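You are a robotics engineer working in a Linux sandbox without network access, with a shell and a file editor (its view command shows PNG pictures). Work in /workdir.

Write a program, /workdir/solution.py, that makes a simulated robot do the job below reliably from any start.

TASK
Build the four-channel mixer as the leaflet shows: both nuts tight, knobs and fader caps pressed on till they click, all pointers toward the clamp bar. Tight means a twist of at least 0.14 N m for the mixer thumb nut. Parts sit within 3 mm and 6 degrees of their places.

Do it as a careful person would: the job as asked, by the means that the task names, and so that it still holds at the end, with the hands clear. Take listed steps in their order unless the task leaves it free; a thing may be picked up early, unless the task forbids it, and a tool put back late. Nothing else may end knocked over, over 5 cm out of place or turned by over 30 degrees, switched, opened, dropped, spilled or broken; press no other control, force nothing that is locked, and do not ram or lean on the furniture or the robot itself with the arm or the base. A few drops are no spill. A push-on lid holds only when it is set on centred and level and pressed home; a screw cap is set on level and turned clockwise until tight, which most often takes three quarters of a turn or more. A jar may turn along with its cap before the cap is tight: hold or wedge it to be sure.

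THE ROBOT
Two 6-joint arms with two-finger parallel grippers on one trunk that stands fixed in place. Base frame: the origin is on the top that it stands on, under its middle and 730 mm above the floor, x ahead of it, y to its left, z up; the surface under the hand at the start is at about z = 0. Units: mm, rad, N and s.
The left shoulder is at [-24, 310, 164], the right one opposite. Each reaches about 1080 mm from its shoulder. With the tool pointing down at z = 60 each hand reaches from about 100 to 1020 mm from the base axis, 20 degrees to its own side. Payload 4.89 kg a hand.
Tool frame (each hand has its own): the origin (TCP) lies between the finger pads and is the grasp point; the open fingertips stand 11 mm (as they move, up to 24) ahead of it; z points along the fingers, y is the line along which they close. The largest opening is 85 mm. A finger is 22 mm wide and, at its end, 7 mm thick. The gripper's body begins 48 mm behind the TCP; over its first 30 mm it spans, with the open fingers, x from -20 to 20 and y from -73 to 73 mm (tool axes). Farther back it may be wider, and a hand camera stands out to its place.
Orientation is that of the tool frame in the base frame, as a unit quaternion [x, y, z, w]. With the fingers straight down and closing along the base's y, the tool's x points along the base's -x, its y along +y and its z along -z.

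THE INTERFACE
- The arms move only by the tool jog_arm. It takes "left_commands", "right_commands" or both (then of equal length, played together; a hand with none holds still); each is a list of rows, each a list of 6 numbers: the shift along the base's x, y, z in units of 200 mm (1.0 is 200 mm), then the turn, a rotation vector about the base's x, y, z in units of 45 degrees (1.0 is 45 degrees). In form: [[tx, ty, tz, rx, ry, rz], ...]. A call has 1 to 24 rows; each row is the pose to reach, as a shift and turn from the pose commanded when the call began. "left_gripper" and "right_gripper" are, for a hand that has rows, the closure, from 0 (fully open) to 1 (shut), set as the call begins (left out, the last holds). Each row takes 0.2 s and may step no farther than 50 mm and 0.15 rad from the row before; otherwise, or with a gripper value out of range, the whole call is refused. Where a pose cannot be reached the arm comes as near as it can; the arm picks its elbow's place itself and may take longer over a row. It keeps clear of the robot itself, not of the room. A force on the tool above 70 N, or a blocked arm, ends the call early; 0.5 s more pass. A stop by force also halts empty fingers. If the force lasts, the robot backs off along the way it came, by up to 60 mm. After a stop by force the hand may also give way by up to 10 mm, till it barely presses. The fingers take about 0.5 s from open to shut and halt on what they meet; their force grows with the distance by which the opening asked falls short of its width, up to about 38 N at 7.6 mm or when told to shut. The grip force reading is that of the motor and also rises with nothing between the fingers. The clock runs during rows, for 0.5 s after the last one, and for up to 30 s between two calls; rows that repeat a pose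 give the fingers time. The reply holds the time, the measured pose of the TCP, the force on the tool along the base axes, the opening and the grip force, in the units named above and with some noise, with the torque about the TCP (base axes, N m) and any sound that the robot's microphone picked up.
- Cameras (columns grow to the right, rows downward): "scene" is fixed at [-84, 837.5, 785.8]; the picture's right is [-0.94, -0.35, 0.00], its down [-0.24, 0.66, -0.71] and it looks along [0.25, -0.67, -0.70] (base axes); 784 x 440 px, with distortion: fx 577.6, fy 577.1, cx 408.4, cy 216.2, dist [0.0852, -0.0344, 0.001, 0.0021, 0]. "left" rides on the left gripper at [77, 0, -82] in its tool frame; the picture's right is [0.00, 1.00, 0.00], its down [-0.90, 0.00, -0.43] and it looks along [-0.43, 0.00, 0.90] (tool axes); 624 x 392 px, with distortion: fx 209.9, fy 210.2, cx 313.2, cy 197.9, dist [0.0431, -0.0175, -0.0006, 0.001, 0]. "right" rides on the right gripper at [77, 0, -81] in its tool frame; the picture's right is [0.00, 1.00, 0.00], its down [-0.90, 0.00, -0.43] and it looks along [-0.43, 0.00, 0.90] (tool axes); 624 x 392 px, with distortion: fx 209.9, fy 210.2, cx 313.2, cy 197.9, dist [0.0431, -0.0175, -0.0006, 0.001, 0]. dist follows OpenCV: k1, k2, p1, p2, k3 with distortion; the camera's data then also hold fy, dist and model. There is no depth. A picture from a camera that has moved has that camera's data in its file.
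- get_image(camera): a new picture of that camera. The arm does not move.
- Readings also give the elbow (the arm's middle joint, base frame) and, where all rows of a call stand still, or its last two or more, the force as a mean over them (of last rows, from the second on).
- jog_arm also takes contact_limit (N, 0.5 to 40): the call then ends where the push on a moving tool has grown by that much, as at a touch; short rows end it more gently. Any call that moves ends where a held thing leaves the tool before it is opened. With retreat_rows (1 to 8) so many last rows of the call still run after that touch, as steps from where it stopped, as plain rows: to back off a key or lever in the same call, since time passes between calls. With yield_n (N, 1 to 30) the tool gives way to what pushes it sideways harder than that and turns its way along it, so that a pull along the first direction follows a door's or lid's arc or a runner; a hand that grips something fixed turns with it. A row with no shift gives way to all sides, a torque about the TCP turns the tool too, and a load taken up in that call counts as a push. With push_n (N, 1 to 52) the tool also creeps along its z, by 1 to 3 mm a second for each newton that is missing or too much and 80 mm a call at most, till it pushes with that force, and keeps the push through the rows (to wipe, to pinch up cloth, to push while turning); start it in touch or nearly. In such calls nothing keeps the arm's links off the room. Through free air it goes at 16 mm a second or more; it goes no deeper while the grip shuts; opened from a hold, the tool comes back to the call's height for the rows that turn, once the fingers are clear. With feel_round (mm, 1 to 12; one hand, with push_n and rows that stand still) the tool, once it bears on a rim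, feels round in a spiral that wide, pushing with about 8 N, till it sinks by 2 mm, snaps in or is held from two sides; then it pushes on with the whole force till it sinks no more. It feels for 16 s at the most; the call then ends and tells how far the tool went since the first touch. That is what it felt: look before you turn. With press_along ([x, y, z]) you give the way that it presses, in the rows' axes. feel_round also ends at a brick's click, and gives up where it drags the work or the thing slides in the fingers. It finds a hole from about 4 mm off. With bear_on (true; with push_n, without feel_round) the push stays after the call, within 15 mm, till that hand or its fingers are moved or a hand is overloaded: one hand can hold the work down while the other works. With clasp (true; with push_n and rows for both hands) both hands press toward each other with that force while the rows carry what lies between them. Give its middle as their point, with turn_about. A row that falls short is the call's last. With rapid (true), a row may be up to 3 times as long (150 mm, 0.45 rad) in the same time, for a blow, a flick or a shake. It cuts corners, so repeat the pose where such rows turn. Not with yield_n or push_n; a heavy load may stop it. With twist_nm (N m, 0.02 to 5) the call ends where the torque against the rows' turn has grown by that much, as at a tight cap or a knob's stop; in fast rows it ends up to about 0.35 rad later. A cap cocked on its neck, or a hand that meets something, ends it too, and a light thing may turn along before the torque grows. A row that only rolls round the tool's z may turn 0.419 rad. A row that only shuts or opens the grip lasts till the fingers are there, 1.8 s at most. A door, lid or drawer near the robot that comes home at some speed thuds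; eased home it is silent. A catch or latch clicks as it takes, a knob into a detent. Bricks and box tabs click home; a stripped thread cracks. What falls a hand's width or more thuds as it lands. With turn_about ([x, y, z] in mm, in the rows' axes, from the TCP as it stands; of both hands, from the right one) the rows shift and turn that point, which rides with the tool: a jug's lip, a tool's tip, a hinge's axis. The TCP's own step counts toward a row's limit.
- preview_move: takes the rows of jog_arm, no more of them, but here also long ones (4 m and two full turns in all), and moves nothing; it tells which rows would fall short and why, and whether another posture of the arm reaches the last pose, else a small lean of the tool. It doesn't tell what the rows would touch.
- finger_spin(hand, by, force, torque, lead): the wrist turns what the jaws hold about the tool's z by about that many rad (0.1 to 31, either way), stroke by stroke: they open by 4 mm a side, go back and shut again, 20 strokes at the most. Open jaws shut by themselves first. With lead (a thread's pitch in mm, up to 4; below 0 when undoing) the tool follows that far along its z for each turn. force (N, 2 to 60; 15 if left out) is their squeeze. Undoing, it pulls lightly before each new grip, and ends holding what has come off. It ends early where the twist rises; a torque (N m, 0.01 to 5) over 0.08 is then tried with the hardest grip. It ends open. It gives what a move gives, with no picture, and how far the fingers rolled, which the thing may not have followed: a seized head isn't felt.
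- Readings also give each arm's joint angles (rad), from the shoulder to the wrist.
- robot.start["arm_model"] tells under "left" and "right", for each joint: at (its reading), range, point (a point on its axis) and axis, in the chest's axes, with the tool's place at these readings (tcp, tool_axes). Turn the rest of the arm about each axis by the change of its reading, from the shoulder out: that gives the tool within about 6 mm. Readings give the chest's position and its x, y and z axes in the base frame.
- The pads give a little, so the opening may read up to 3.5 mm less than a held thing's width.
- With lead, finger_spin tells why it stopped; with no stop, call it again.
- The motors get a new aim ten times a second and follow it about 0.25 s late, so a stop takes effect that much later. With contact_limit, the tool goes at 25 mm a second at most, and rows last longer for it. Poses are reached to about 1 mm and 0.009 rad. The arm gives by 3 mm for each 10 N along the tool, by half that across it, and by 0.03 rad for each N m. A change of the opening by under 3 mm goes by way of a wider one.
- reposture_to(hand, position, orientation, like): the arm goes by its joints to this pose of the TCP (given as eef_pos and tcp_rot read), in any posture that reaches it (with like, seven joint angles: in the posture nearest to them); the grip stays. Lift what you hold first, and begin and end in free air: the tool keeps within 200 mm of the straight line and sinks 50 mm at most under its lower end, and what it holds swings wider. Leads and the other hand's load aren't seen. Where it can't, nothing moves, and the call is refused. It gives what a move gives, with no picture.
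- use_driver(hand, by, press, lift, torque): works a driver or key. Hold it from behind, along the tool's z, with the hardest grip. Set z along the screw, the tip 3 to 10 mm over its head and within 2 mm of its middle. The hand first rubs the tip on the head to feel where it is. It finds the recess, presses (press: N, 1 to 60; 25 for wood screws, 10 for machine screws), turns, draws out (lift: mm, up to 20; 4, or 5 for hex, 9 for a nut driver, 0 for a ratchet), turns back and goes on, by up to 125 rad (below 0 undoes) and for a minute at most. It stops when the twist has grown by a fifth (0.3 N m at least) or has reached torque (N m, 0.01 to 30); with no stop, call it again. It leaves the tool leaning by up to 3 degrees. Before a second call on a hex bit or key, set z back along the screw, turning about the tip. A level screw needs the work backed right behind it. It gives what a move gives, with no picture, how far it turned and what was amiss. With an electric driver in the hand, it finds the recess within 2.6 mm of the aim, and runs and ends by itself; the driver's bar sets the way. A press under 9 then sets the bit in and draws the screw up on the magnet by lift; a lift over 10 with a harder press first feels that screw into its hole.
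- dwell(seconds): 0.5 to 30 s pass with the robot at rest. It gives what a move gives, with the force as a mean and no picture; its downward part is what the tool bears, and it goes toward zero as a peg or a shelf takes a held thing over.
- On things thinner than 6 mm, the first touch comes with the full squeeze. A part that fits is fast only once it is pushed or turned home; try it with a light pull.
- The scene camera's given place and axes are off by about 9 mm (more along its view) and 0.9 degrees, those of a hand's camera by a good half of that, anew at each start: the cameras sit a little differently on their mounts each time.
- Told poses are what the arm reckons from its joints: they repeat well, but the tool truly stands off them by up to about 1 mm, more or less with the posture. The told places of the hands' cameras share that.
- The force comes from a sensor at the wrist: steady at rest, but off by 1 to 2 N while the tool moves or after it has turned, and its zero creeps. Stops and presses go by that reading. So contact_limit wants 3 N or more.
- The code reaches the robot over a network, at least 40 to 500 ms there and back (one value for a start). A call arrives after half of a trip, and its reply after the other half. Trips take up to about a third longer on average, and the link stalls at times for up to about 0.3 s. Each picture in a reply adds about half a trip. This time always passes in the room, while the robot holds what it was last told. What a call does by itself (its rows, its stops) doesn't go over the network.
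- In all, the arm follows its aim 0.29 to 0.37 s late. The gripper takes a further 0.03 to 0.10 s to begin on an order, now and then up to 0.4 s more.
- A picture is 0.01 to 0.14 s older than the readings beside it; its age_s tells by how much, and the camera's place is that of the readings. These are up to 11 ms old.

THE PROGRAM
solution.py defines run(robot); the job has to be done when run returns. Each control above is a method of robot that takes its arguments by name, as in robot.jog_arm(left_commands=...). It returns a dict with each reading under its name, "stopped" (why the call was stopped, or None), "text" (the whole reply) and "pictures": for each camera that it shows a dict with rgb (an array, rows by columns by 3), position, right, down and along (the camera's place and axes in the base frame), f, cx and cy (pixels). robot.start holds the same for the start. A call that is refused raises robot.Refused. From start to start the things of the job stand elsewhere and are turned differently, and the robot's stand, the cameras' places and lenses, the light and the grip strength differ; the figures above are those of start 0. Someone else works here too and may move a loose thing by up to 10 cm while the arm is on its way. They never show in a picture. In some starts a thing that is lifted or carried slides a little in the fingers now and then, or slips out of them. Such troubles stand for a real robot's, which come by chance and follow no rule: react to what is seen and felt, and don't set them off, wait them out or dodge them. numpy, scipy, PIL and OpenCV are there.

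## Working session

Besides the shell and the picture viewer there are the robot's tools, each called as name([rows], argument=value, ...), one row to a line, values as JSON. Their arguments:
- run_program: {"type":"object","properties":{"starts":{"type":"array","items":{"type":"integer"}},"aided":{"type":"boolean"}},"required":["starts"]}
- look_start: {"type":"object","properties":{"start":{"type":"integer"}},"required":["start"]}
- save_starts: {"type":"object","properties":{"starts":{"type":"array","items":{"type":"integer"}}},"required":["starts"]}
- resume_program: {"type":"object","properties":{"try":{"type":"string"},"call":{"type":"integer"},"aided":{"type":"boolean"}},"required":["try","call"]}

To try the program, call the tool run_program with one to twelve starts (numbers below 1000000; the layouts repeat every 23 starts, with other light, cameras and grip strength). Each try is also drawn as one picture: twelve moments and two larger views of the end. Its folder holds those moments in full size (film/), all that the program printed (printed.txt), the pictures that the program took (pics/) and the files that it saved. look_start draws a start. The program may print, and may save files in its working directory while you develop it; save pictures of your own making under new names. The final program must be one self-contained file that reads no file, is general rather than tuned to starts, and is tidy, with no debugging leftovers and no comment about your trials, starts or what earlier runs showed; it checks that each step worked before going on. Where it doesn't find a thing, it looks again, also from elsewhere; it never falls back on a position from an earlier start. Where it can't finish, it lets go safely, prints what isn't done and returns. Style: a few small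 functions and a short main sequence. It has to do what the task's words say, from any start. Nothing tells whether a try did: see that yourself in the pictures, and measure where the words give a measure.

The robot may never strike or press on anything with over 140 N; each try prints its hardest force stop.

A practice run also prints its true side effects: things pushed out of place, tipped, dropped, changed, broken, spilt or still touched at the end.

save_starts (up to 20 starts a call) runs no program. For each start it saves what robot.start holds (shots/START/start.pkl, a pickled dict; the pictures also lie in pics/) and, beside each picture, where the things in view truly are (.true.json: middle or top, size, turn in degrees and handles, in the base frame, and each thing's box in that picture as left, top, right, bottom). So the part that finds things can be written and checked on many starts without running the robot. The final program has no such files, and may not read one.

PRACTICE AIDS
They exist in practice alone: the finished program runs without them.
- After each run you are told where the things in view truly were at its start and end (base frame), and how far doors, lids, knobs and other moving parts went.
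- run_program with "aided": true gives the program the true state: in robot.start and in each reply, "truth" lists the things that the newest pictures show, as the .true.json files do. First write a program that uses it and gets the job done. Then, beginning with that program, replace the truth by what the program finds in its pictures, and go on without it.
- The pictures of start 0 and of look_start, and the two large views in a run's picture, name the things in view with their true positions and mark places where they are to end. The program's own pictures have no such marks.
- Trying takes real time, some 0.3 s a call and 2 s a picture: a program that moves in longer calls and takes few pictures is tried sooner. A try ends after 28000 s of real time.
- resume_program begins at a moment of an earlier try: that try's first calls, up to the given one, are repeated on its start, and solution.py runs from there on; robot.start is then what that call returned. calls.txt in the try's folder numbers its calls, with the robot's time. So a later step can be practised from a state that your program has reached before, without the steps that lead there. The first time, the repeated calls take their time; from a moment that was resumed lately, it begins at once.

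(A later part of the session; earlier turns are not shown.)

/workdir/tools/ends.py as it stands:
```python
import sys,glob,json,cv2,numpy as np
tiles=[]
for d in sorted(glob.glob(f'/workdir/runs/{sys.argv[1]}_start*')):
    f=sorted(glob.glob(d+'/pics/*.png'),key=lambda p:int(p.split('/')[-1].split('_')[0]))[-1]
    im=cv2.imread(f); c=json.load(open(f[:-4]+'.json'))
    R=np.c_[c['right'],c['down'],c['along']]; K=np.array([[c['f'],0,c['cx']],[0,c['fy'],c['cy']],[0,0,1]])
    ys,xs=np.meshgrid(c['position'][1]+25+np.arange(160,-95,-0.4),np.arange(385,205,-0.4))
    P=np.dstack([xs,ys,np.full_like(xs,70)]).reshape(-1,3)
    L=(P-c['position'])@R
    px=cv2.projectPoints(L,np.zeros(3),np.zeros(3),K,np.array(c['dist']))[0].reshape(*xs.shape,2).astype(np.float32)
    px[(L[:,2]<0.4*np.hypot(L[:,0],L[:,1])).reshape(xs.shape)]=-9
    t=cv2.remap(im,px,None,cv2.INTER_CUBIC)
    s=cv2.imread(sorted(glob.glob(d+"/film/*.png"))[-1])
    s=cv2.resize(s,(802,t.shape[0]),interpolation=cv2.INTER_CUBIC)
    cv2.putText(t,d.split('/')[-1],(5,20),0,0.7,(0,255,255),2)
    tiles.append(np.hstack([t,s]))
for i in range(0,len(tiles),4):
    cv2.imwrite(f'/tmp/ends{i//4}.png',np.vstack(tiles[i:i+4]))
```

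run_program(starts=[29916,32217,34520,36821])

```text
start 29916: the program ran to its end; ended at 1013 s after 486 calls; force stops 0; side effects: none; picture: runs/037_start29916/film.png
truly, at the start (base frame, mm): red channel strip middle [293.0, 281.0, 35.0], turned -88.0 degrees; yellow channel strip middle [293.0, 145.0, 35.0], turned -91.0 degrees; green channel strip middle [313.0, 424.0, 18.0], turned 90.0 degrees; blue channel strip middle [293.0, 213.0, 35.0], turned -92.0 degrees; clamp bar middle [447.0, -369.0, 5.0], turned 91.0 degrees; mixer thumb nut middle [115.0, -147.0, 7.0], turned -40.0 degrees; mixer thumb nut middle [461.0, -225.0, 7.0], turned 157.0 degrees; red mixer knob middle [165.0, -217.0, 9.0], turned 168.0 degrees; red mixer knob middle [231.0, -407.0, 18.0], turned 173.0 degrees; yellow mixer knob middle [447.0, -142.0, 9.0], turned 32.0 degrees; yellow mixer knob middle [431.0, -13.0, 9.0], turned 124.0 degrees; green mixer knob middle [407.0, -177.0, 9.0], turned -14.0 degrees; green mixer knob middle [132.0, -41.0, 9.0], turned 119.0 degrees; blue mixer knob middle [273.0, -477.0, 9.0], turned -120.0 degrees; blue mixer knob middle [276.0, -345.0, 18.0], turned -11.0 degrees; fader cap middle [345.0, -237.0, 16.0], turned -141.0 degrees
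truly, at the end (base frame, mm): red channel strip middle [293.0, 39.0, 46.0], turned -90.0 degrees; yellow channel strip middle [293.0, 1.0, 46.0], turned -90.0 degrees; green channel strip middle [293.0, -37.0, 46.0], turned -90.0 degrees; blue channel strip middle [293.0, -75.0, 46.0], turned -90.0 degrees; clamp bar middle [353.0, -17.0, 59.0], turned 90.0 degrees; mixer thumb nut middle [353.0, 78.0, 71.0], turned -67.0 degrees; mixer thumb nut middle [353.0, -114.0, 71.0], turned 115.0 degrees; red mixer knob middle [325.0, 39.0, 63.0], turned -89.0 degrees; red mixer knob middle [292.0, 39.0, 63.0], turned -90.0 degrees; yellow mixer knob middle [292.0, 1.0, 63.0], turned -89.0 degrees; yellow mixer knob middle [325.0, 1.0, 63.0], turned -91.0 degrees; green mixer knob middle [292.0, -37.0, 63.0], turned -89.0 degrees; green mixer knob middle [325.0, -37.0, 63.0], turned -89.0 degrees; blue mixer knob middle [325.0, -75.0, 63.0], turned -90.0 degrees; blue mixer knob middle [292.0, -75.0, 63.0], turned -90.0 degrees; fader cap middle [257.0, 1.0, 62.0], turned -92.0 degrees
The mixer is built.

start 32217: the program ran to its end; ended at 1024 s after 512 calls; force stops 0; side effects: none; picture: runs/037_start32217/film.png
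truly, at the start (base frame, mm): red channel strip middle [246.0, 345.0, 35.0], turned -96.0 degrees; yellow channel strip middle [293.0, 195.0, 35.0], turned -91.0 degrees; green channel strip middle [281.0, 456.0, 32.0], turned 41.0 degrees; blue channel strip middle [320.0, 259.0, 35.0], turned 90.0 degrees; clamp bar middle [217.0, -230.0, 14.0], turned -90.0 degrees; mixer thumb nut middle [285.0, -381.0, 11.0], turned -179.0 degrees; mixer thumb nut middle [179.0, -286.0, 8.0], turned -96.0 degrees; red mixer knob middle [354.0, -315.0, 18.0], turned -106.0 degrees; red mixer knob middle [418.0, -404.0, 9.0], turned -32.0 degrees; yellow mixer knob middle [453.0, -202.0, 9.0], turned 7.0 degrees; yellow mixer knob middle [392.0, -358.0, 18.0], turned -113.0 degrees; green mixer knob middle [479.0, -291.0, 9.0], turned -101.0 degrees; green mixer knob middle [124.0, -83.0, 9.0], turned 68.0 degrees; blue mixer knob middle [417.0, -197.0, 9.0], turned 34.0 degrees; fader cap middle [156.0, 146.0, 7.0], turned -176.0 degrees; fader cap middle [423.0, -299.0, 7.0], turned 117.0 degrees
truly, at the end (base frame, mm): red channel strip middle [294.0, 88.0, 46.0], turned -89.0 degrees; yellow channel strip middle [294.0, 50.0, 46.0], turned -89.0 degrees; green channel strip middle [295.0, 13.0, 46.0], turned -90.0 degrees; blue channel strip middle [295.0, -25.0, 46.0], turned -90.0 degrees; clamp bar middle [355.0, 32.0, 59.0], turned -90.0 degrees; mixer thumb nut middle [353.0, 128.0, 71.0], turned -95.0 degrees; mixer thumb nut middle [355.0, -64.0, 71.0], turned -170.0 degrees; red mixer knob middle [326.0, 89.0, 63.0], turned -90.0 degrees; red mixer knob middle [293.0, 88.0, 63.0], turned -88.0 degrees; yellow mixer knob middle [326.0, 51.0, 63.0], turned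 -89.0 degrees; yellow mixer knob middle [293.0, 50.0, 63.0], turned -89.0 degrees; green mixer knob middle [294.0, 13.0, 63.0], turned -89.0 degrees; green mixer knob middle [327.0, 13.0, 63.0], turned -90.0 degrees; blue mixer knob middle [294.0, -25.0, 63.0], turned -88.0 degrees; blue mixer knob middle [327.0, -25.0, 63.0], turned -89.0 degrees; fader cap middle [258.0, 88.0, 62.0], turned -88.0 degrees
The mixer is built.

start 34520: the program ran to its end; ended at 880 s after 413 calls; force stops 0; side effects: none; picture: runs/037_start34520/film.png
truly, at the start (base frame, mm): red channel strip middle [293.0, 331.0, 35.0], turned -88.0 degrees; yellow channel strip middle [293.0, 195.0, 35.0], turned -91.0 degrees; green channel strip middle [247.0, 409.0, 35.0], turned -76.0 degrees; blue channel strip middle [293.0, 263.0, 35.0], turned -92.0 degrees; clamp bar middle [131.0, -100.0, 5.0], turned 93.0 degrees; mixer thumb nut middle [249.0, -192.0, 16.0], turned 92.0 degrees; mixer thumb nut middle [458.0, -90.0, 7.0], turned -93.0 degrees; red mixer knob middle [172.0, -193.0, 9.0], turned 70.0 degrees; red mixer knob middle [338.0, -424.0, 9.0], turned 100.0 degrees; yellow mixer knob middle [407.0, 34.0, 9.0], turned -49.0 degrees; green mixer knob middle [327.0, -267.0, 18.0], turned -117.0 degrees; green mixer knob middle [181.0, -118.0, 9.0], turned -129.0 degrees; blue mixer knob middle [443.0, -358.0, 9.0], turned 41.0 degrees; blue mixer knob middle [322.0, -319.0, 18.0], turned -72.0 degrees; fader cap middle [286.0, -215.0, 16.0], turned 159.0 degrees; fader cap middle [325.0, -468.0, 7.0], turned 86.0 degrees
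truly, at the end (base frame, mm): red channel strip middle [294.0, 89.0, 46.0], turned -90.0 degrees; yellow channel strip middle [294.0, 51.0, 46.0], turned -90.0 degrees; green channel strip middle [293.0, 13.0, 46.0], turned -90.0 degrees; blue channel strip middle [294.0, -25.0, 46.0], turned -90.0 degrees; clamp bar middle [354.0, 32.0, 59.0], turned 90.0 degrees; mixer thumb nut middle [354.0, 128.0, 71.0], turned 60.0 degrees; mixer thumb nut middle [353.0, -64.0, 71.0], turned -136.0 degrees; red mixer knob middle [293.0, 89.0, 63.0], turned -91.0 degrees; red mixer knob middle [326.0, 90.0, 63.0], turned -89.0 degrees; yellow mixer knob middle [326.0, 51.0, 63.0], turned -91.0 degrees; yellow mixer knob middle [293.0, 51.0, 63.0], turned -89.0 degrees; green mixer knob middle [292.0, 13.0, 63.0], turned -91.0 degrees; green mixer knob middle [325.0, 14.0, 63.0], turned -91.0 degrees; blue mixer knob middle [293.0, -25.0, 63.0], turned -89.0 degrees; blue mixer knob middle [326.0, -25.0, 63.0], turned -91.0 degrees; fader cap middle [258.0, -25.0, 62.0], turned 91.0 degrees
The mixer is built.

start 36821: the program ran to its end; ended at 1045 s after 458 calls; force stops 0; side effects: none; picture: runs/037_start36821/film.png
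truly, at the start (base frame, mm): red channel strip middle [193.0, 245.0, 35.0], turned -1.0 degrees; yellow channel strip middle [293.0, 95.0, 35.0], turned -91.0 degrees; green channel strip middle [291.0, 375.0, 31.0], turned -152.0 degrees; blue channel strip middle [293.0, 163.0, 35.0], turned -92.0 degrees; clamp bar middle [180.0, -199.0, 5.0], turned 89.0 degrees; mixer thumb nut middle [466.0, -393.0, 7.0], turned -25.0 degrees; mixer thumb nut middle [280.0, -447.0, 16.0], turned 142.0 degrees; red mixer knob middle [439.0, -469.0, 9.0], turned -31.0 degrees; red mixer knob middle [446.0, -97.0, 9.0], turned 30.0 degrees; yellow mixer knob middle [476.0, -216.0, 9.0], turned 128.0 degrees; yellow mixer knob middle [416.0, -529.0, 9.0], turned -83.0 degrees; green mixer knob middle [90.0, -227.0, 9.0], turned -131.0 degrees; green mixer knob middle [417.0, -155.0, 9.0], turned 29.0 degrees; blue mixer knob middle [296.0, -537.0, 9.0], turned -74.0 degrees; blue mixer knob middle [383.0, -495.0, 8.0], turned 169.0 degrees; fader cap middle [116.0, -13.0, 7.0], turned -79.0 degrees
truly, at the end (base frame, mm): red channel strip middle [292.0, -12.0, 46.0], turned -91.0 degrees; yellow channel strip middle [291.0, -50.0, 46.0], turned -91.0 degrees; green channel strip middle [290.0, -88.0, 46.0], turned -91.0 degrees; blue channel strip middle [289.0, -126.0, 46.0], turned -91.0 degrees; clamp bar middle [350.0, -70.0, 59.0], turned 89.0 degrees; mixer thumb nut middle [348.0, -166.0, 71.0], turned -65.0 degrees; mixer thumb nut middle [353.0, 26.0, 71.0], turned 134.0 degrees; red mixer knob middle [324.0, -12.0, 63.0], turned -92.0 degrees; red mixer knob middle [291.0, -12.0, 63.0], turned -91.0 degrees; yellow mixer knob middle [290.0, -50.0, 63.0],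 turned -91.0 degrees; yellow mixer knob middle [323.0, -50.0, 63.0], turned -91.0 degrees; green mixer knob middle [322.0, -88.0, 63.0], turned -92.0 degrees; green mixer knob middle [289.0, -88.0, 63.0], turned -91.0 degrees; blue mixer knob middle [321.0, -126.0, 63.0], turned -90.0 degrees; blue mixer knob middle [288.0, -126.0, 63.0], turned -92.0 degrees; fader cap middle [254.0, -87.0, 62.0], turned -91.0 degrees
The mixer is built.
```

```bash
cd /workdir; python tools/ends.py 037; for d in runs/037_*; do echo $d; cat $d/printed.txt; done; ls runs/037_start36821; head -c 1500 runs/037_start36821/calls.txt; echo; grep -n -i -E "spin|twist|click|thud" runs/037_start36821/calls.txt | cut -c1-260 | head -60
```

```text
runs/037_start29916
The mixer is built.
runs/037_start32217
The mixer is built.
runs/037_start34520
The mixer is built.
runs/037_start36821
The mixer is built.
calls.txt
film
film.png
pics
printed.txt
solution.py
1 1.8 s jog_arm
2 4.0 s jog_arm
3 5.4 s jog_arm
4 7.0 s jog_arm
5 7.1 s get_image
6 9.6 s jog_arm
7 9.7 s get_image
8 12.5 s jog_arm
9 12.6 s get_image
10 15.3 s jog_arm
11 15.4 s get_image
12 18.2 s jog_arm
13 18.3 s get_image
14 20.7 s jog_arm
15 20.8 s get_image
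16 22.5 s jog_arm
17 22.6 s get_image
18 24.4 s jog_arm
19 24.5 s get_image
20 25.7 s jog_arm
21 28.0 s jog_arm
22 28.1 s get_image
23 30.9 s jog_arm
24 31.0 s get_image
25 33.8 s jog_arm
26 33.9 s get_image
27 36.6 s jog_arm
28 36.7 s get_image
29 39.0 s jog_arm
30 39.1 s get_image
31 41.1 s jog_arm
32 41.2 s get_image
33 43.2 s jog_arm
34 43.4 s get_image
35 45.0 s jog_arm
36 45.1 s get_image
37 46.9 s jog_arm
38 47.0 s get_image
39 48.4 s jog_arm
40 80.5 s jog_arm
41 80.7 s get_image
42 85.1 s jog_arm
43 86.7 s jog_arm
44 88.4 s jog_arm
45 89.5 s jog_arm
46 91.1 s jog_arm
47 91.2 s get_image
48 93.3 s jog_arm
49 94.7 s jog_arm
50 95.8 s jog_arm
51 97.3 s jog_arm
52 97.4 s get_image
53 99.9 s jog_arm
54 101.5 s jog_arm
55 102.6 s jog_arm
56 103.8 s jog_arm
57 108.2 s jog_arm
58 108.3 s get_image
59 109.5 s jog_arm
60 112.1 s jog_arm
61 113.4 s jog_arm
62 114.5 s jog_arm
63 114.6 s get_image
64 116.5 s jog_arm
65 116.6 s get_image
66 120.7 s jog_arm
67 122.3 s jog_arm
68 124.0 s jog_arm
69 125.1 s jog_arm
70 127.9 s jog_arm
71 128.0 s get_image
72 129.3 s jog_arm
73 131.8 s jog_arm
74 133.2 s jog_arm
75 134.3 s jog_arm
76 134.4 s get_image
77 137.5 s jog_arm
78 137.6 s get_image
79 141.1 s jog_arm
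80 142.7 s jog_a
154:154 362.9 s finger_spin
155:155 370.6 s finger_spin
156:156 378.3 s finger_spin
157:157 389.8 s finger_spin
158:158 403.6 s finger_spin
159:159 415.4 s finger_spin
210:210 586.8 s finger_spin
211:211 619.6 s finger_spin
212:212 627.6 s finger_spin
213:213 635.6 s finger_spin
214:214 647.4 s finger_spin
215:215 661.2 s finger_spin
216:216 673.3 s finger_spin
```

View /tmp/ends0.png

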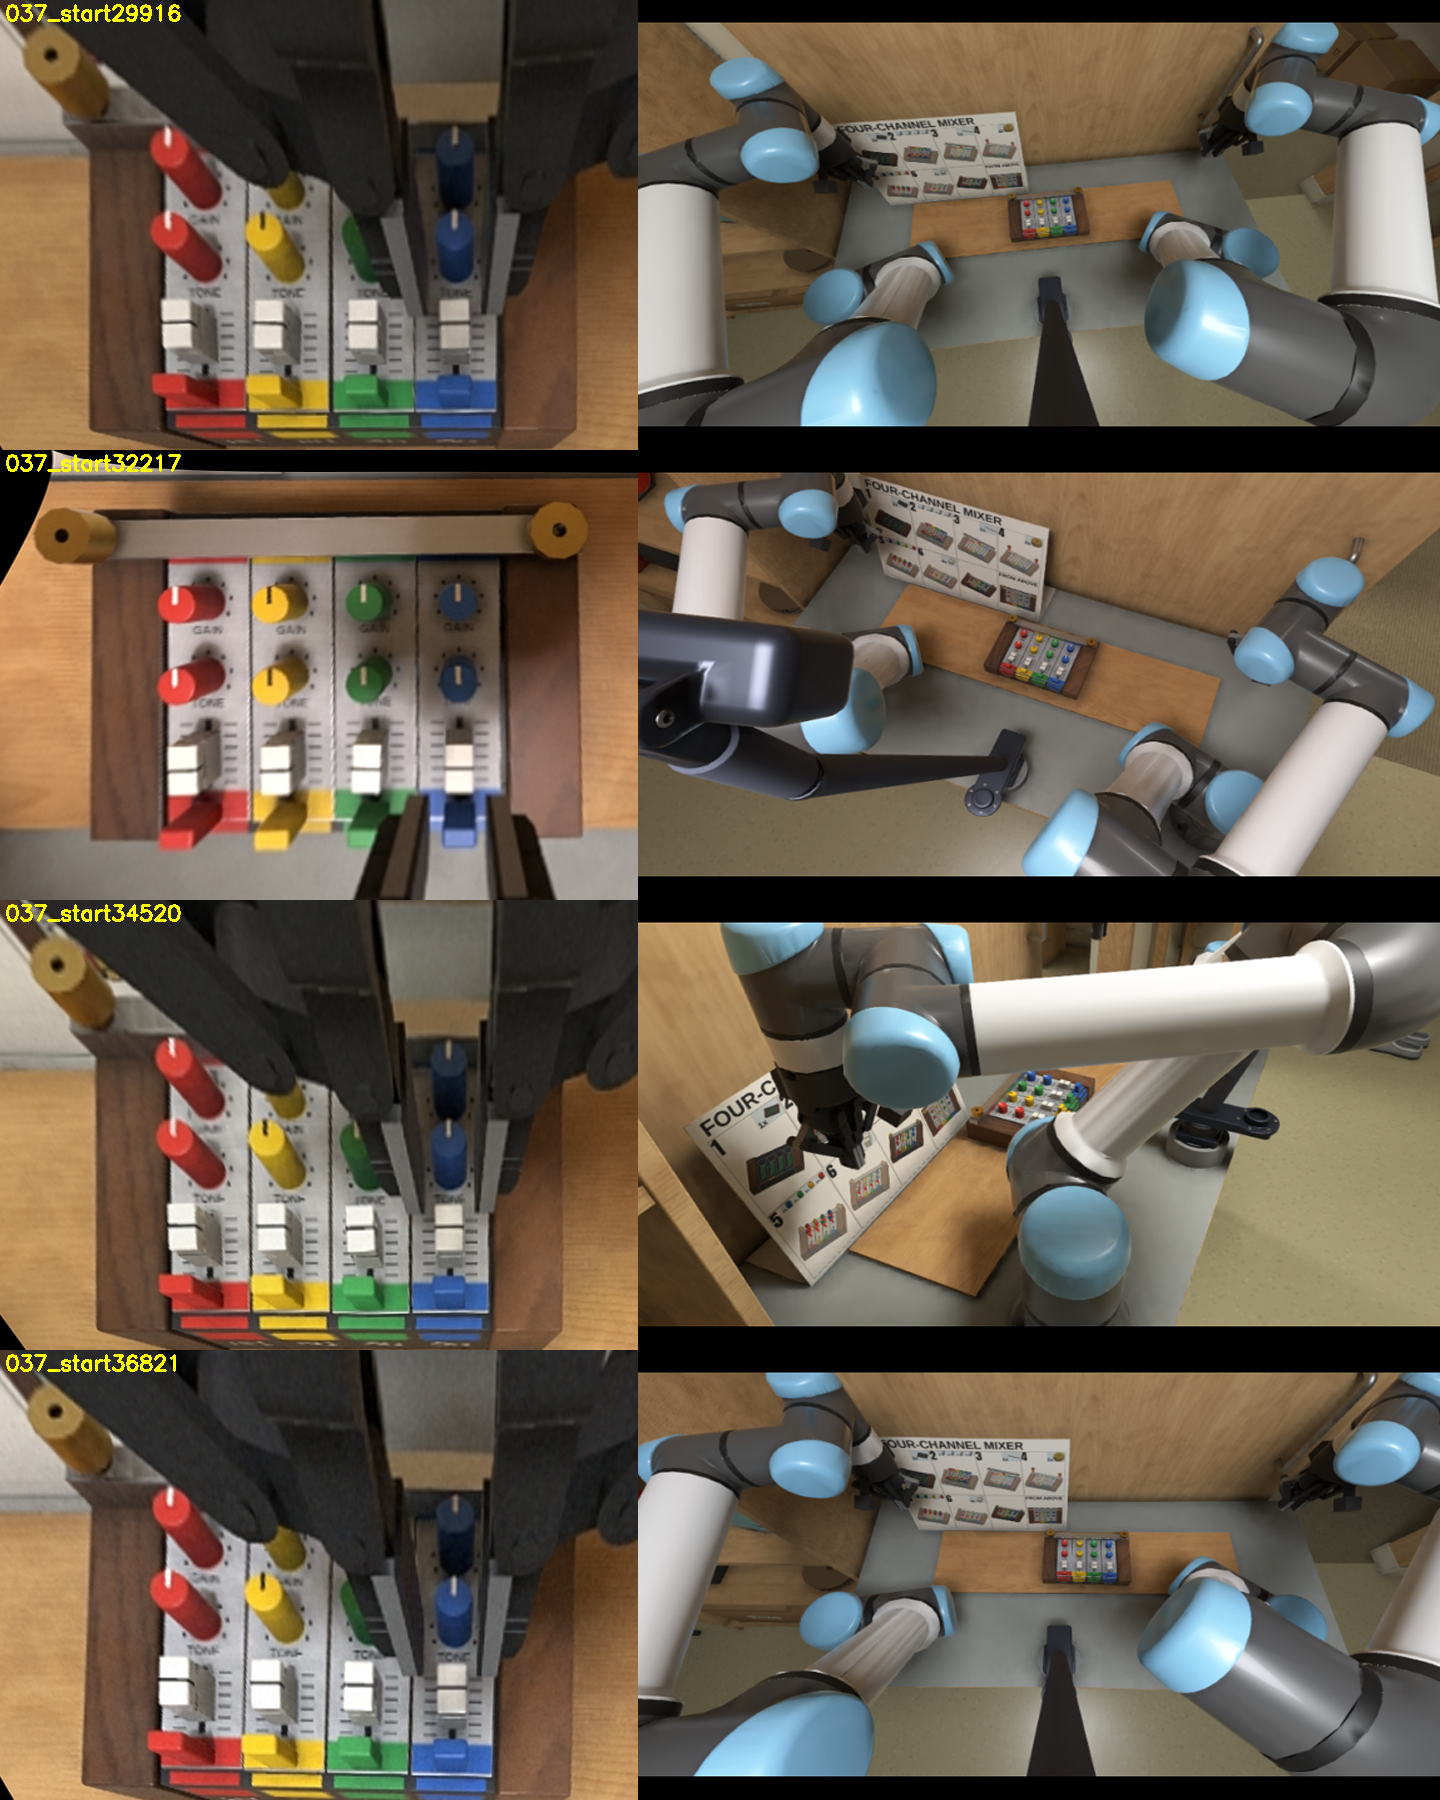

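```bash
cd /workdir; cmp solution.py dev/sol_035.py && echo same; for d in runs/03[567]_*; do cmp -s solution.py $d/solution.py && echo "$d same: $(tr '\n' '|' < $d/printed.txt)"; done; grep -n -i -E "click|twist|tight|torque" solution.py; echo; tail -n 130 solution.py
```

```text
same
runs/035_start11504 same: The mixer is built.|
runs/035_start13801 same: The mixer is built.|
runs/035_start16105 same: The mixer is built.|
runs/035_start18410 same: The mixer is built.|
runs/036_start20711 same: The mixer is built.|
runs/036_start23013 same: The mixer is built.|
runs/036_start25314 same: The mixer is built.|
runs/036_start27615 same: The thumb nut has slipped out of the right hand.|The mixer is built.|
runs/037_start29916 same: The mixer is built.|
runs/037_start32217 same: The mixer is built.|
runs/037_start34520 same: The mixer is built.|
runs/037_start36821 same: The mixer is built.|
825:        self.mount, self.clicked, self.shut = np.eye(4), False, False
835:        self.clicked |= any(line.startswith("heard") and ("snap" in line or "click" in line) for line in self.text.splitlines())
1375:    arm.aim, arm.clicked = arm.pose, False
1378:        if arm.load and not arm.clicked and height(arm, goal) > slack:
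1380:    return arm.clicked or (arm.load and height(arm, goal) < slack)
1388:    """Presses the load on till it clicks; if it slides in the fingers instead, presses on its top with their shut tips."""
1389:    if lower(arm, goal, 5) and not arm.clicked:
1391:        if not arm.clicked:
1396:    return arm.clicked
1421:def twist(arm, angle, torque):
1422:    """Turns a nut by up to this angle; tells whether it came to resist with this torque."""
1423:    arm.read(arm.robot.finger_spin(hand=arm.side, by=angle, force=35, torque=torque, lead=PITCH))
1425:    return "rose to the torque" in arm.text
1429:    """Starts the nut on its stud, runs it down and tightens it well beyond the 0.14 N m that are asked for."""
1442:    if not any(twist(arm, 4, 0.2) and (twist(arm, 1, 0.34) or twist(arm, 1, 0.2)) for _ in range(12)):
1443:        raise Stuck("the thumb nut won't come tight")
1482:    """Puts the load in its place; tells whether it has clicked, come tight or, if it is only to lie there, is seen to."""

        if arm.gap < 20.3:
            return


def twist(arm, angle, torque):
    """Turns a nut by up to this angle; tells whether it came to resist with this torque."""
    arm.read(arm.robot.finger_spin(hand=arm.side, by=angle, force=35, torque=torque, lead=PITCH))
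    arm.aim = arm.pose
    return "rose to the torque" in arm.text


def screw_on(arm, goal):
    """Starts the nut on its stud, runs it down and tightens it well beyond the 0.14 N m that are asked for."""
    lower(arm, goal, 0)
    if not arm.load or height(arm, goal) > 5.8:
        return False
    start, stud, (low, high) = arm.aim, at(arm.pose @ arm.hold)[:2], free_yaws(arm, above(goal, 2))
    turned = np.clip(arm.coordinates(start)[3] - low, 0, 2.5)
    arm.play([shift(*stud) @ turn(z=-angle) @ shift(*-stud) @ start for angle in np.arange(0, turned + 0.01, 0.14)], push_n=5)
    arm.load = None
    arm.stay(2, 31)
    arm.aim = arm.pose
    run_down(arm, stud, at(goal @ arm.hold @ arm.grip.pose)[2], THREAD - turned, low, high)
    if arm.gap < 20.3:
        return False
    if not any(twist(arm, 4, 0.2) and (twist(arm, 1, 0.34) or twist(arm, 1, 0.2)) for _ in range(12)):
        raise Stuck("the thumb nut won't come tight")
    return True


def seen_at_place(scene, step, views):
    """The step's part as these views show it in its place or resting just over it, or None."""
    place, kind = scene.case @ step.place, step.kind
    views = [view.among([(scene.case, CASE_FRAME[:3])] + scene.things(near=at(place))) for view in views]
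    rest = kind.rests[-1 if kind.long else 0]._replace(spread=np.array([0.5, 0.5, 2, 0, 0, kind.level[5]]), handicap=0)
    part = Part(kind, climb(kind.sketch, place, views, rest.spread), rest, views).refined()
    if kind in KNOBS.values():
        part.pose = along_pointer(views[-1], part.pose)
    return part if part.score > FAIR and at(part.pose)[2] > at(place)[2] - 4 else None


def sits_right(part, place):
    """Whether a part is all the way down in its place and points the right way."""
    sunk = max(0, at(place)[2] - at(part.pose)[2])
    return any(close(above(pose, sunk), place, 3, radians(6)) for pose in part.pose @ part.kind.twins)


def inspect(scene, arm, step, fast):
    """Lets go and looks, if in doubt from two sides; tells whether the step is done. A part that isn't home counts as loose again."""
    let_go(arm)
    sides, views = [above(arm.aim, 25) @ turn(z=angle) for angle in (1.2, -1.2)], []
    for view in chain([arm.look()], islice((arm.look() for pose in sides if arm.go(pose)), 1)):
        views.append(view)
        scene.follow_case(view, [(scene.case @ step.place, step.kind.shape.solids)])
        part = seen_at_place(scene, step, views)
        if (fast or step.kind.long) and part and sits_right(part, scene.case @ step.place):
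            return True
    if fast:
        scene.flaws.append(f"{step.kind.name} (fast, but not seen to sit right)")
    elif part:
        scene.admit(part)
    return fast


def build_in(scene, step, move):
    """Puts the load in its place; tells whether it has clicked, come tight or, if it is only to lie there, is seen to."""
    arm, kind = move.grip.arm, step.kind
    seat = screw_on if kind is NUT else lay_in if kind.long else press_on
    for _ in range(3):
        if not arm.load or (goal := line_up(scene, arm, kind, move.place)) is None:
            break
        if seat(arm, goal):
            return inspect(scene, arm, step, not kind.long)
        if arm.load:
            arm.slide(above(goal, kind.rise))
    over = norm((at(arm.pose @ arm.hold) - at(scene.case @ step.place))[:2]) < 10
    return over and not arm.load and inspect(scene, arm, step, False)


def do_step(cell, step):
    """Brings one part to its place, by way of free spots if it lies badly."""
    cell.tried = []
    for _ in range(24):
        parts = find(cell, step.kind)
        if (parts[0].pose[2, 2] < 0.98 or parts[0].on_case) and not parts[0].studied:
            study(cell, parts[0])
            continue
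        part, move = next(((part, move) for part in parts if (move := plan(cell, part, step)) or part.on_case), (parts[0], None))
        if not move:
            cell.scene.dismiss(part)
            continue
        if not move.grip.width:
            drag(cell, part, move)
        elif fetch(cell, part, move.grip) and not move.station and build_in(cell.scene, step, move):
            cell.scene.built.append(step)
            return
        if move.grip.arm.load:
            set_down(cell, move.grip.arm, move.station)
        if move.grip.arm.holding:
            put_back(move.grip.arm)
    raise Stuck(f"the {step.kind.name} can't be brought to its place")


def withdraw(cell):
    """Lays down what a hand still holds and takes the hands away from the work."""
    for arm in cell.arms:
        with suppress(Stuck, arm.robot.Refused):
            if arm.holding:
                put_back(arm)
            if norm(at(arm.aim) - at(arm.home)) > 8:
                arm.go(arm.home)


def report(scene):
    undone = scene.flaws + [step.kind.name for step in STEPS[len(scene.built):]]
    print(f"Not done: {', '.join(undone)}." if undone else "The mixer is built.")


def run(robot):
    cell = Cell(robot)
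    try:
        find_case(cell)
        survey(cell)
        for step in STEPS:
            do_step(cell, step)
    except (Stuck, robot.Refused) as trouble:
        print(f"Stopped: {trouble}.")
    finally:
        withdraw(cell)
        report(cell.scene)
```

```bash
cd /workdir; for d in runs/*; do echo "$d calls=$(wc -l < $d/calls.txt) truth=$(grep -c truth $d/solution.py) lines=$(wc -l < $d/solution.py) :: $(tail -n 1 $d/printed.txt 2>/dev/null | cut -c1-110)"; done; grep -n -E "open\(|pickle|imwrite|imread|np\.load|np\.save|truth" solution.py
```

```text
runs/002_start1 calls= truth= lines= :: 
runs/004_start0 calls=26 truth=1 lines=58 :: chest axes: [[1.0, 0.0, 0.0], [0.0, 1.0, 0.0], [0.0, 0.0, 1.0]] [{'name': 'red channel strip', 'centre': [293.
runs/005_start0 calls=62 truth=0 lines=59 :: [ 259.6 -229.3   53.7] [ 258.9 -229.7   53.2] [-0.1  0.5 -0.1] ["right joints allow a turn about the tool's z 
runs/006_start0 calls=75 truth=0 lines=77 :: over 100.8 [351.7  31.3 102.8] [ 0.1  0.1 90.3] F [-0.3  0.2 -0.4] T [-0.04, -0.04, 0.0] g 16.1 37.5 []
runs/007_start0 calls=160 truth=1 lines=96 ::    truth [('fader cap', [257.0, 51.0, 62.0], 90.0, 0)]
runs/008_start0 calls=130 truth=2 lines=85 ::    truth []
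runs/009_start0 calls=142 truth=1 lines=69 ::    truth []
runs/010_start0 calls=136 truth=2 lines=72 ::    truth [('mixer thumb nut', [350.0, -66.0, 73.0], 162.0, 0)]
runs/011_start0 calls=207 truth=4 lines=98 ::    truth [('yellow mixer knob', [325.0, 50.0, 63.0], -71.0, 0), ('green mixer knob', [333.0, 10.0, 67.0], -83.
runs/012_start0 calls=41 truth=0 lines=240 :: end 1797979495.4281282 80.60188817977905 50.7
runs/012_start21 calls=40 truth=0 lines=240 :: end 1797979484.1324818 69.61107039451599 41.3
runs/012_start8 calls=37 truth=0 lines=240 :: end 1797979502.5464435 87.68242597579956 57.0
runs/012_start9 calls=42 truth=0 lines=240 :: end 1797979485.640241 75.69020462036133 44.8
runs/013_start1 calls=38 truth=0 lines=475 :: end 1797979842.0730548 88.81489062309265 41.8
runs/013_start10 calls=38 truth=0 lines=475 :: end 1797979897.98475 84.96040773391724 46.2
runs/013_start11 calls=38 truth=0 lines=475 :: end 1797979936.7018518 66.58240270614624 41.9
runs/013_start12 calls=38 truth=0 lines=475 :: end 1797979943.3769467 74.15802073478699 49.5
runs/013_start13 calls=38 truth=0 lines=475 :: end 1797979893.5261307 80.88330459594727 44.7
runs/013_start2 calls=38 truth=0 lines=475 :: end 1797979903.340802 92.7634437084198 55.7
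runs/013_start23 calls=38 truth=0 lines=475 :: end 1797979835.3491886 86.34758257865906 40.0
runs/013_start3 calls=38 truth=0 lines=475 :: end 1797979837.866094 88.24195194244385 40.8
runs/013_start4 calls=38 truth=0 lines=475 :: end 1797979855.6868324 102.28989958763123 47.8
runs/013_start5 calls=38 truth=0 lines=475 :: end 1797979952.9831061 88.0279769897461 57.4
runs/013_start6 calls=38 truth=0 lines=475 :: end 1797979946.195993 75.85932540893555 45.6
runs/013_start7 calls=38 truth=0 lines=475 :: end 1797979898.0825634 84.94565653800964 49.8
runs/014_start14 calls=38 truth=0 lines=475 :: end 1797980140.5296025 74.66090869903564 43.4
runs/014_start15 calls=38 truth=0 lines=475 :: end 1797980101.7676766 86.7831404209137 48.5
runs/014_start16 calls=38 truth=0 lines=475 :: end 1797980141.8758245 76.19272828102112 52.1
runs/014_start17 calls=38 truth=0 lines=475 :: end 1797980093.7500415 77.77543354034424 41.7
runs/014_start18 calls=38 truth=0 lines=475 :: end 1797980090.8601933 74.72195553779602 43.8
runs/014_start19 calls=38 truth=0 lines=475 :: end 1797980098.304685 81.9289014339447 50.6
runs/014_start20 calls=38 truth=0 lines=475 :: end 1797980142.6056616 77.76551127433777 48.5
runs/014_start22 calls=38 truth=0 lines=475 :: end 1797980151.038719 82.28601551055908 58.0
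runs/015_start12 calls=527 truth=5 lines=1362 :: calls 527 clock 1122.9 cpu 131
runs/015_start20 calls=81 truth=5 lines=1362 :: calls 81 clock 145.0 cpu 56
runs/015_start3 calls=152 truth=5 lines=1362 :: calls 152 clock 242.7 cpu 56
runs/015_start7 calls=296 truth=5 lines=1362 :: calls 296 clock 841.7 cpu 55
runs/016_start3 calls=134 truth=5 lines=1390 :: 130 161.96385669708252 {'stopped': None, 'text': "left hand would fall short: row 2, 3, 5, 6, 8, 9, 11, 12, 14
runs/016_start7 calls=134 truth=5 lines=1390 :: 130 182.30752992630005 {'stopped': None, 'text': "left hand would fall short: row 2, 3, 5, 6, 8, 9, 11, 12, 17
runs/017_start0 calls=53 truth=5 lines=1436 :: _pickle.PicklingError: Can't pickle <class '<run_path>.Grip'>: import of module '<run_path>' failed
runs/017_start16 calls=53 truth=5 lines=1436 :: _pickle.PicklingError: Can't pickle <class '<run_path>.Grip'>: import of module '<run_path>' failed
runs/017_start21 calls=64 truth=5 lines=1436 :: _pickle.PicklingError: Can't pickle <class '<run_path>.Grip'>: import of module '<run_path>' failed
runs/017_start7 calls=53 truth=5 lines=1436 :: _pickle.PicklingError: Can't pickle <class '<run_path>.Grip'>: import of module '<run_path>' failed
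runs/018_start0 calls=494 truth=5 lines=1439 :: calls 494 clock 964.8 cpu 122
runs/018_start16 calls=518 truth=5 lines=1439 :: calls 518 clock 1105.0 cpu 151
runs/018_start21 calls=157 truth=5 lines=1439 :: calls 157 clock 588.6 cpu 416
runs/018_start7 calls=523 truth=5 lines=1439 :: calls 523 clock 2847.8 cpu 1896
runs/019_start21 calls=458 truth=5 lines=1501 :: calls 458 clock 882.1 cpu 146
runs/019_start6 calls=223 truth=5 lines=1501 :: calls 223 clock 486.8 cpu 218
runs/019_start7 calls=447 truth=5 lines=1501 :: calls 447 clock 1060.6 cpu 117
runs/019_start8 calls=450 truth=5 lines=1501 :: calls 450 clock 1036.0 cpu 142
runs/020_start19 calls=532 truth=6 lines=1541 :: calls 532 clock 1183.9 cpu 152
runs/020_start3 calls=533 truth=6 lines=1541 :: calls 533 clock 960.1 cpu 138
runs/020_start6 calls=667 truth=6 lines=1541 :: calls 667 clock 1324.0 cpu 265
runs/020_start9 calls=80 truth=6 lines=1541 :: calls 80 clock 168.5 cpu 85
runs/021_start3 calls=237 truth=1 lines=17 :: 0.45 turned 26.9 Tz -0.09 0.14 -0.01 (140.0, [-91.0]) 
runs/022_start3 calls=215 truth=1 lines=17 :: 0.45 (137.0, [-92.0]) fingers rolled: 2.007 | strokes: 3
runs/023_start9 calls=132 truth=5 lines=1547 :: calls 131 clock 268.5 cpu 22
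runs/024_start1 calls=456 truth=5 lines=1548 :: calls 456 clock 879.9 cpu 146
runs/024_start10 calls=533 truth=5 lines=1548 :: calls 533 clock 1127.7 cpu 217
runs/024_start11 calls=460 truth=5 lines=1548 :: calls 460 clock 920.3 cpu 150
runs/024_start14 calls=467 truth=5 lines=1548 :: calls 467 clock 930.0 cpu 161
runs/024_start17 calls=510 truth=5 lines=1548 :: calls 510 clock 1000.2 cpu 184
runs/024_start2 calls=471 truth=5 lines=1548 :: calls 471 clock 1111.7 cpu 109
runs/024_start4 calls=490 truth=5 lines=1548 :: calls 490 clock 1035.2 cpu 172
runs/024_start9 calls=462 truth=5 lines=1548 :: calls 462 clock 902.4 cpu 106
runs/025_start12 calls=461 truth=5 lines=1549 :: calls 461 clock 961.0 cpu 117
runs/025_start13 calls=463 truth=5 lines=1549 :: calls 463 clock 914.4 cpu 123
runs/025_start15 calls=537 truth=5 lines=1549 :: calls 537 clock 1112.0 cpu 187
runs/025_start16 calls=555 truth=5 lines=1549 :: calls 555 clock 1221.8 cpu 174
runs/025_start18 calls=140 truth=5 lines=1549 :: 
runs/025_start20 calls=413 truth=5 lines=1549 :: calls 413 clock 891.1 cpu 105
runs/025_start22 calls=530 truth=5 lines=1549 :: calls 530 clock 1207.8 cpu 175
runs/025_start5 calls=515 truth=5 lines=1549 :: calls 515 clock 1150.4 cpu 189
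runs/026_start18 calls=96 truth=5 lines=1552 :: calls 88 clock 202.9 cpu 30 MB 279
runs/027_start18 calls=168 truth=5 lines=1558 :: calls 160 clock 350.1 cpu 75 MB 339
runs/028_start46 calls=524 truth=0 lines=1481 :: The mixer is built.
runs/028_start49 calls=455 truth=0 lines=1481 :: The mixer is built.
runs/028_start53 calls=461 truth=0 lines=1481 :: The mixer is built.
runs/028_start64 calls=480 truth=0 lines=1481 :: The mixer is built.
runs/029_start1018 calls=192 truth=0 lines=1482 :: Not done: thumb nut, red knob, red knob, yellow knob, yellow knob, green knob, green knob, blue knob, blue kno
runs/029_start2030 calls=200 truth=0 lines=1482 :: Not done: green strip, blue strip, clamp bar, thumb nut, thumb nut, red knob, red knob, yellow knob, yellow kn
runs/029_start3021 calls=484 truth=0 lines=1482 :: The mixer is built.
runs/029_start4021 calls=476 truth=0 lines=1482 :: The mixer is built.
runs/030_start24 calls=282 truth=6 lines=1620 :: calls 275 clock 552.0 cpu 204 MB 412
runs/030_start29 calls=313 truth=6 lines=1620 :: calls 305 clock 719.9 cpu 297 MB 439
runs/030_start31 calls=251 truth=6 lines=1620 :: calls 244 clock 486.6 cpu 178 MB 404
runs/030_start33 calls=354 truth=6 lines=1620 :: calls 348 clock 795.1 cpu 292 MB 469
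runs/031_start25 calls=484 truth=6 lines=1640 :: calls 476 clock 966.1 cpu 217 MB 385
runs/031_start32 calls=891 truth=6 lines=1640 :: calls 876 clock 2032.3 cpu 418 MB 395
runs/031_start37 calls=872 truth=6 lines=1640 :: calls 856 clock 1958.4 cpu 468 MB 452
runs/031_start52 calls=840 truth=6 lines=1640 :: calls 825 clock 2447.9 cpu 2508 MB 414
runs/032_start25 calls=840 truth=6 lines=1658 :: calls 826 clock 1703.9 cpu 476 MB 444
runs/032_start26 calls=480 truth=6 lines=1658 :: calls 475 clock 3213.6 cpu 2745 MB 709
runs/032_start35 calls=642 truth=6 lines=1658 :: calls 633 clock 3208.3 cpu 2259 MB 537
runs/032_start52 calls=1051 truth=6 lines=1658 :: calls 1041 clock 2395.4 cpu 630 MB 588
runs/033_start2312 calls=460 truth=0 lines=1537 :: The mixer is built.
runs/033_start4602 calls=493 truth=0 lines=1537 :: The mixer is built.
runs/033_start6906 calls=491 truth=0 lines=1537 :: The mixer is built.
runs/033_start9209 calls=527 truth=0 lines=1537 :: Not done: thumb nut (fast, but not seen to sit right).
runs/034_start26 calls=616 truth=6 lines=1667 :: calls 611 clock 1302.0 cpu 212 MB 443
runs/034_start27 calls=190 truth=6 lines=1667 :: calls 189 clock 525.1 cpu 315 MB 566
runs/034_start35 calls=807 truth=6 lines=1667 :: calls 799 clock 1845.3 cpu 517 MB 328
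runs/034_start36 calls=800 truth=6 lines=1667 :: calls 793 clock 1508.0 cpu 304 MB 455
runs/035_start11504 calls=455 truth=0 lines=1546 :: The mixer is built.
runs/035_start13801 calls=435 truth=0 lines=1546 :: The mixer is built.
runs/035_start16105 calls=481 truth=0 lines=1546 :: The mixer is built.
runs/035_start18410 calls=506 truth=0 lines=1546 :: The mixer is built.
runs/036_start20711 calls=482 truth=0 lines=1546 :: The mixer is built.
runs/036_start23013 calls=465 truth=0 lines=1546 :: The mixer is built.
runs/036_start25314 calls=465 truth=0 lines=1546 :: The mixer is built.
runs/036_start27615 calls=486 truth=0 lines=1546 :: The mixer is built.
runs/037_start29916 calls=486 truth=0 lines=1546 :: The mixer is built.
runs/037_start32217 calls=512 truth=0 lines=1546 :: The mixer is built.
runs/037_start34520 calls=413 truth=0 lines=1546 :: The mixer is built.
runs/037_start36821 calls=458 truth=0 lines=1546 :: The mixer is built.bash: runs/002_start1/calls.txt: No such file or directory
grep: runs/002_start1/solution.py: No such file or directory
bash: runs/002_start1/solution.py: No such file or directory
```

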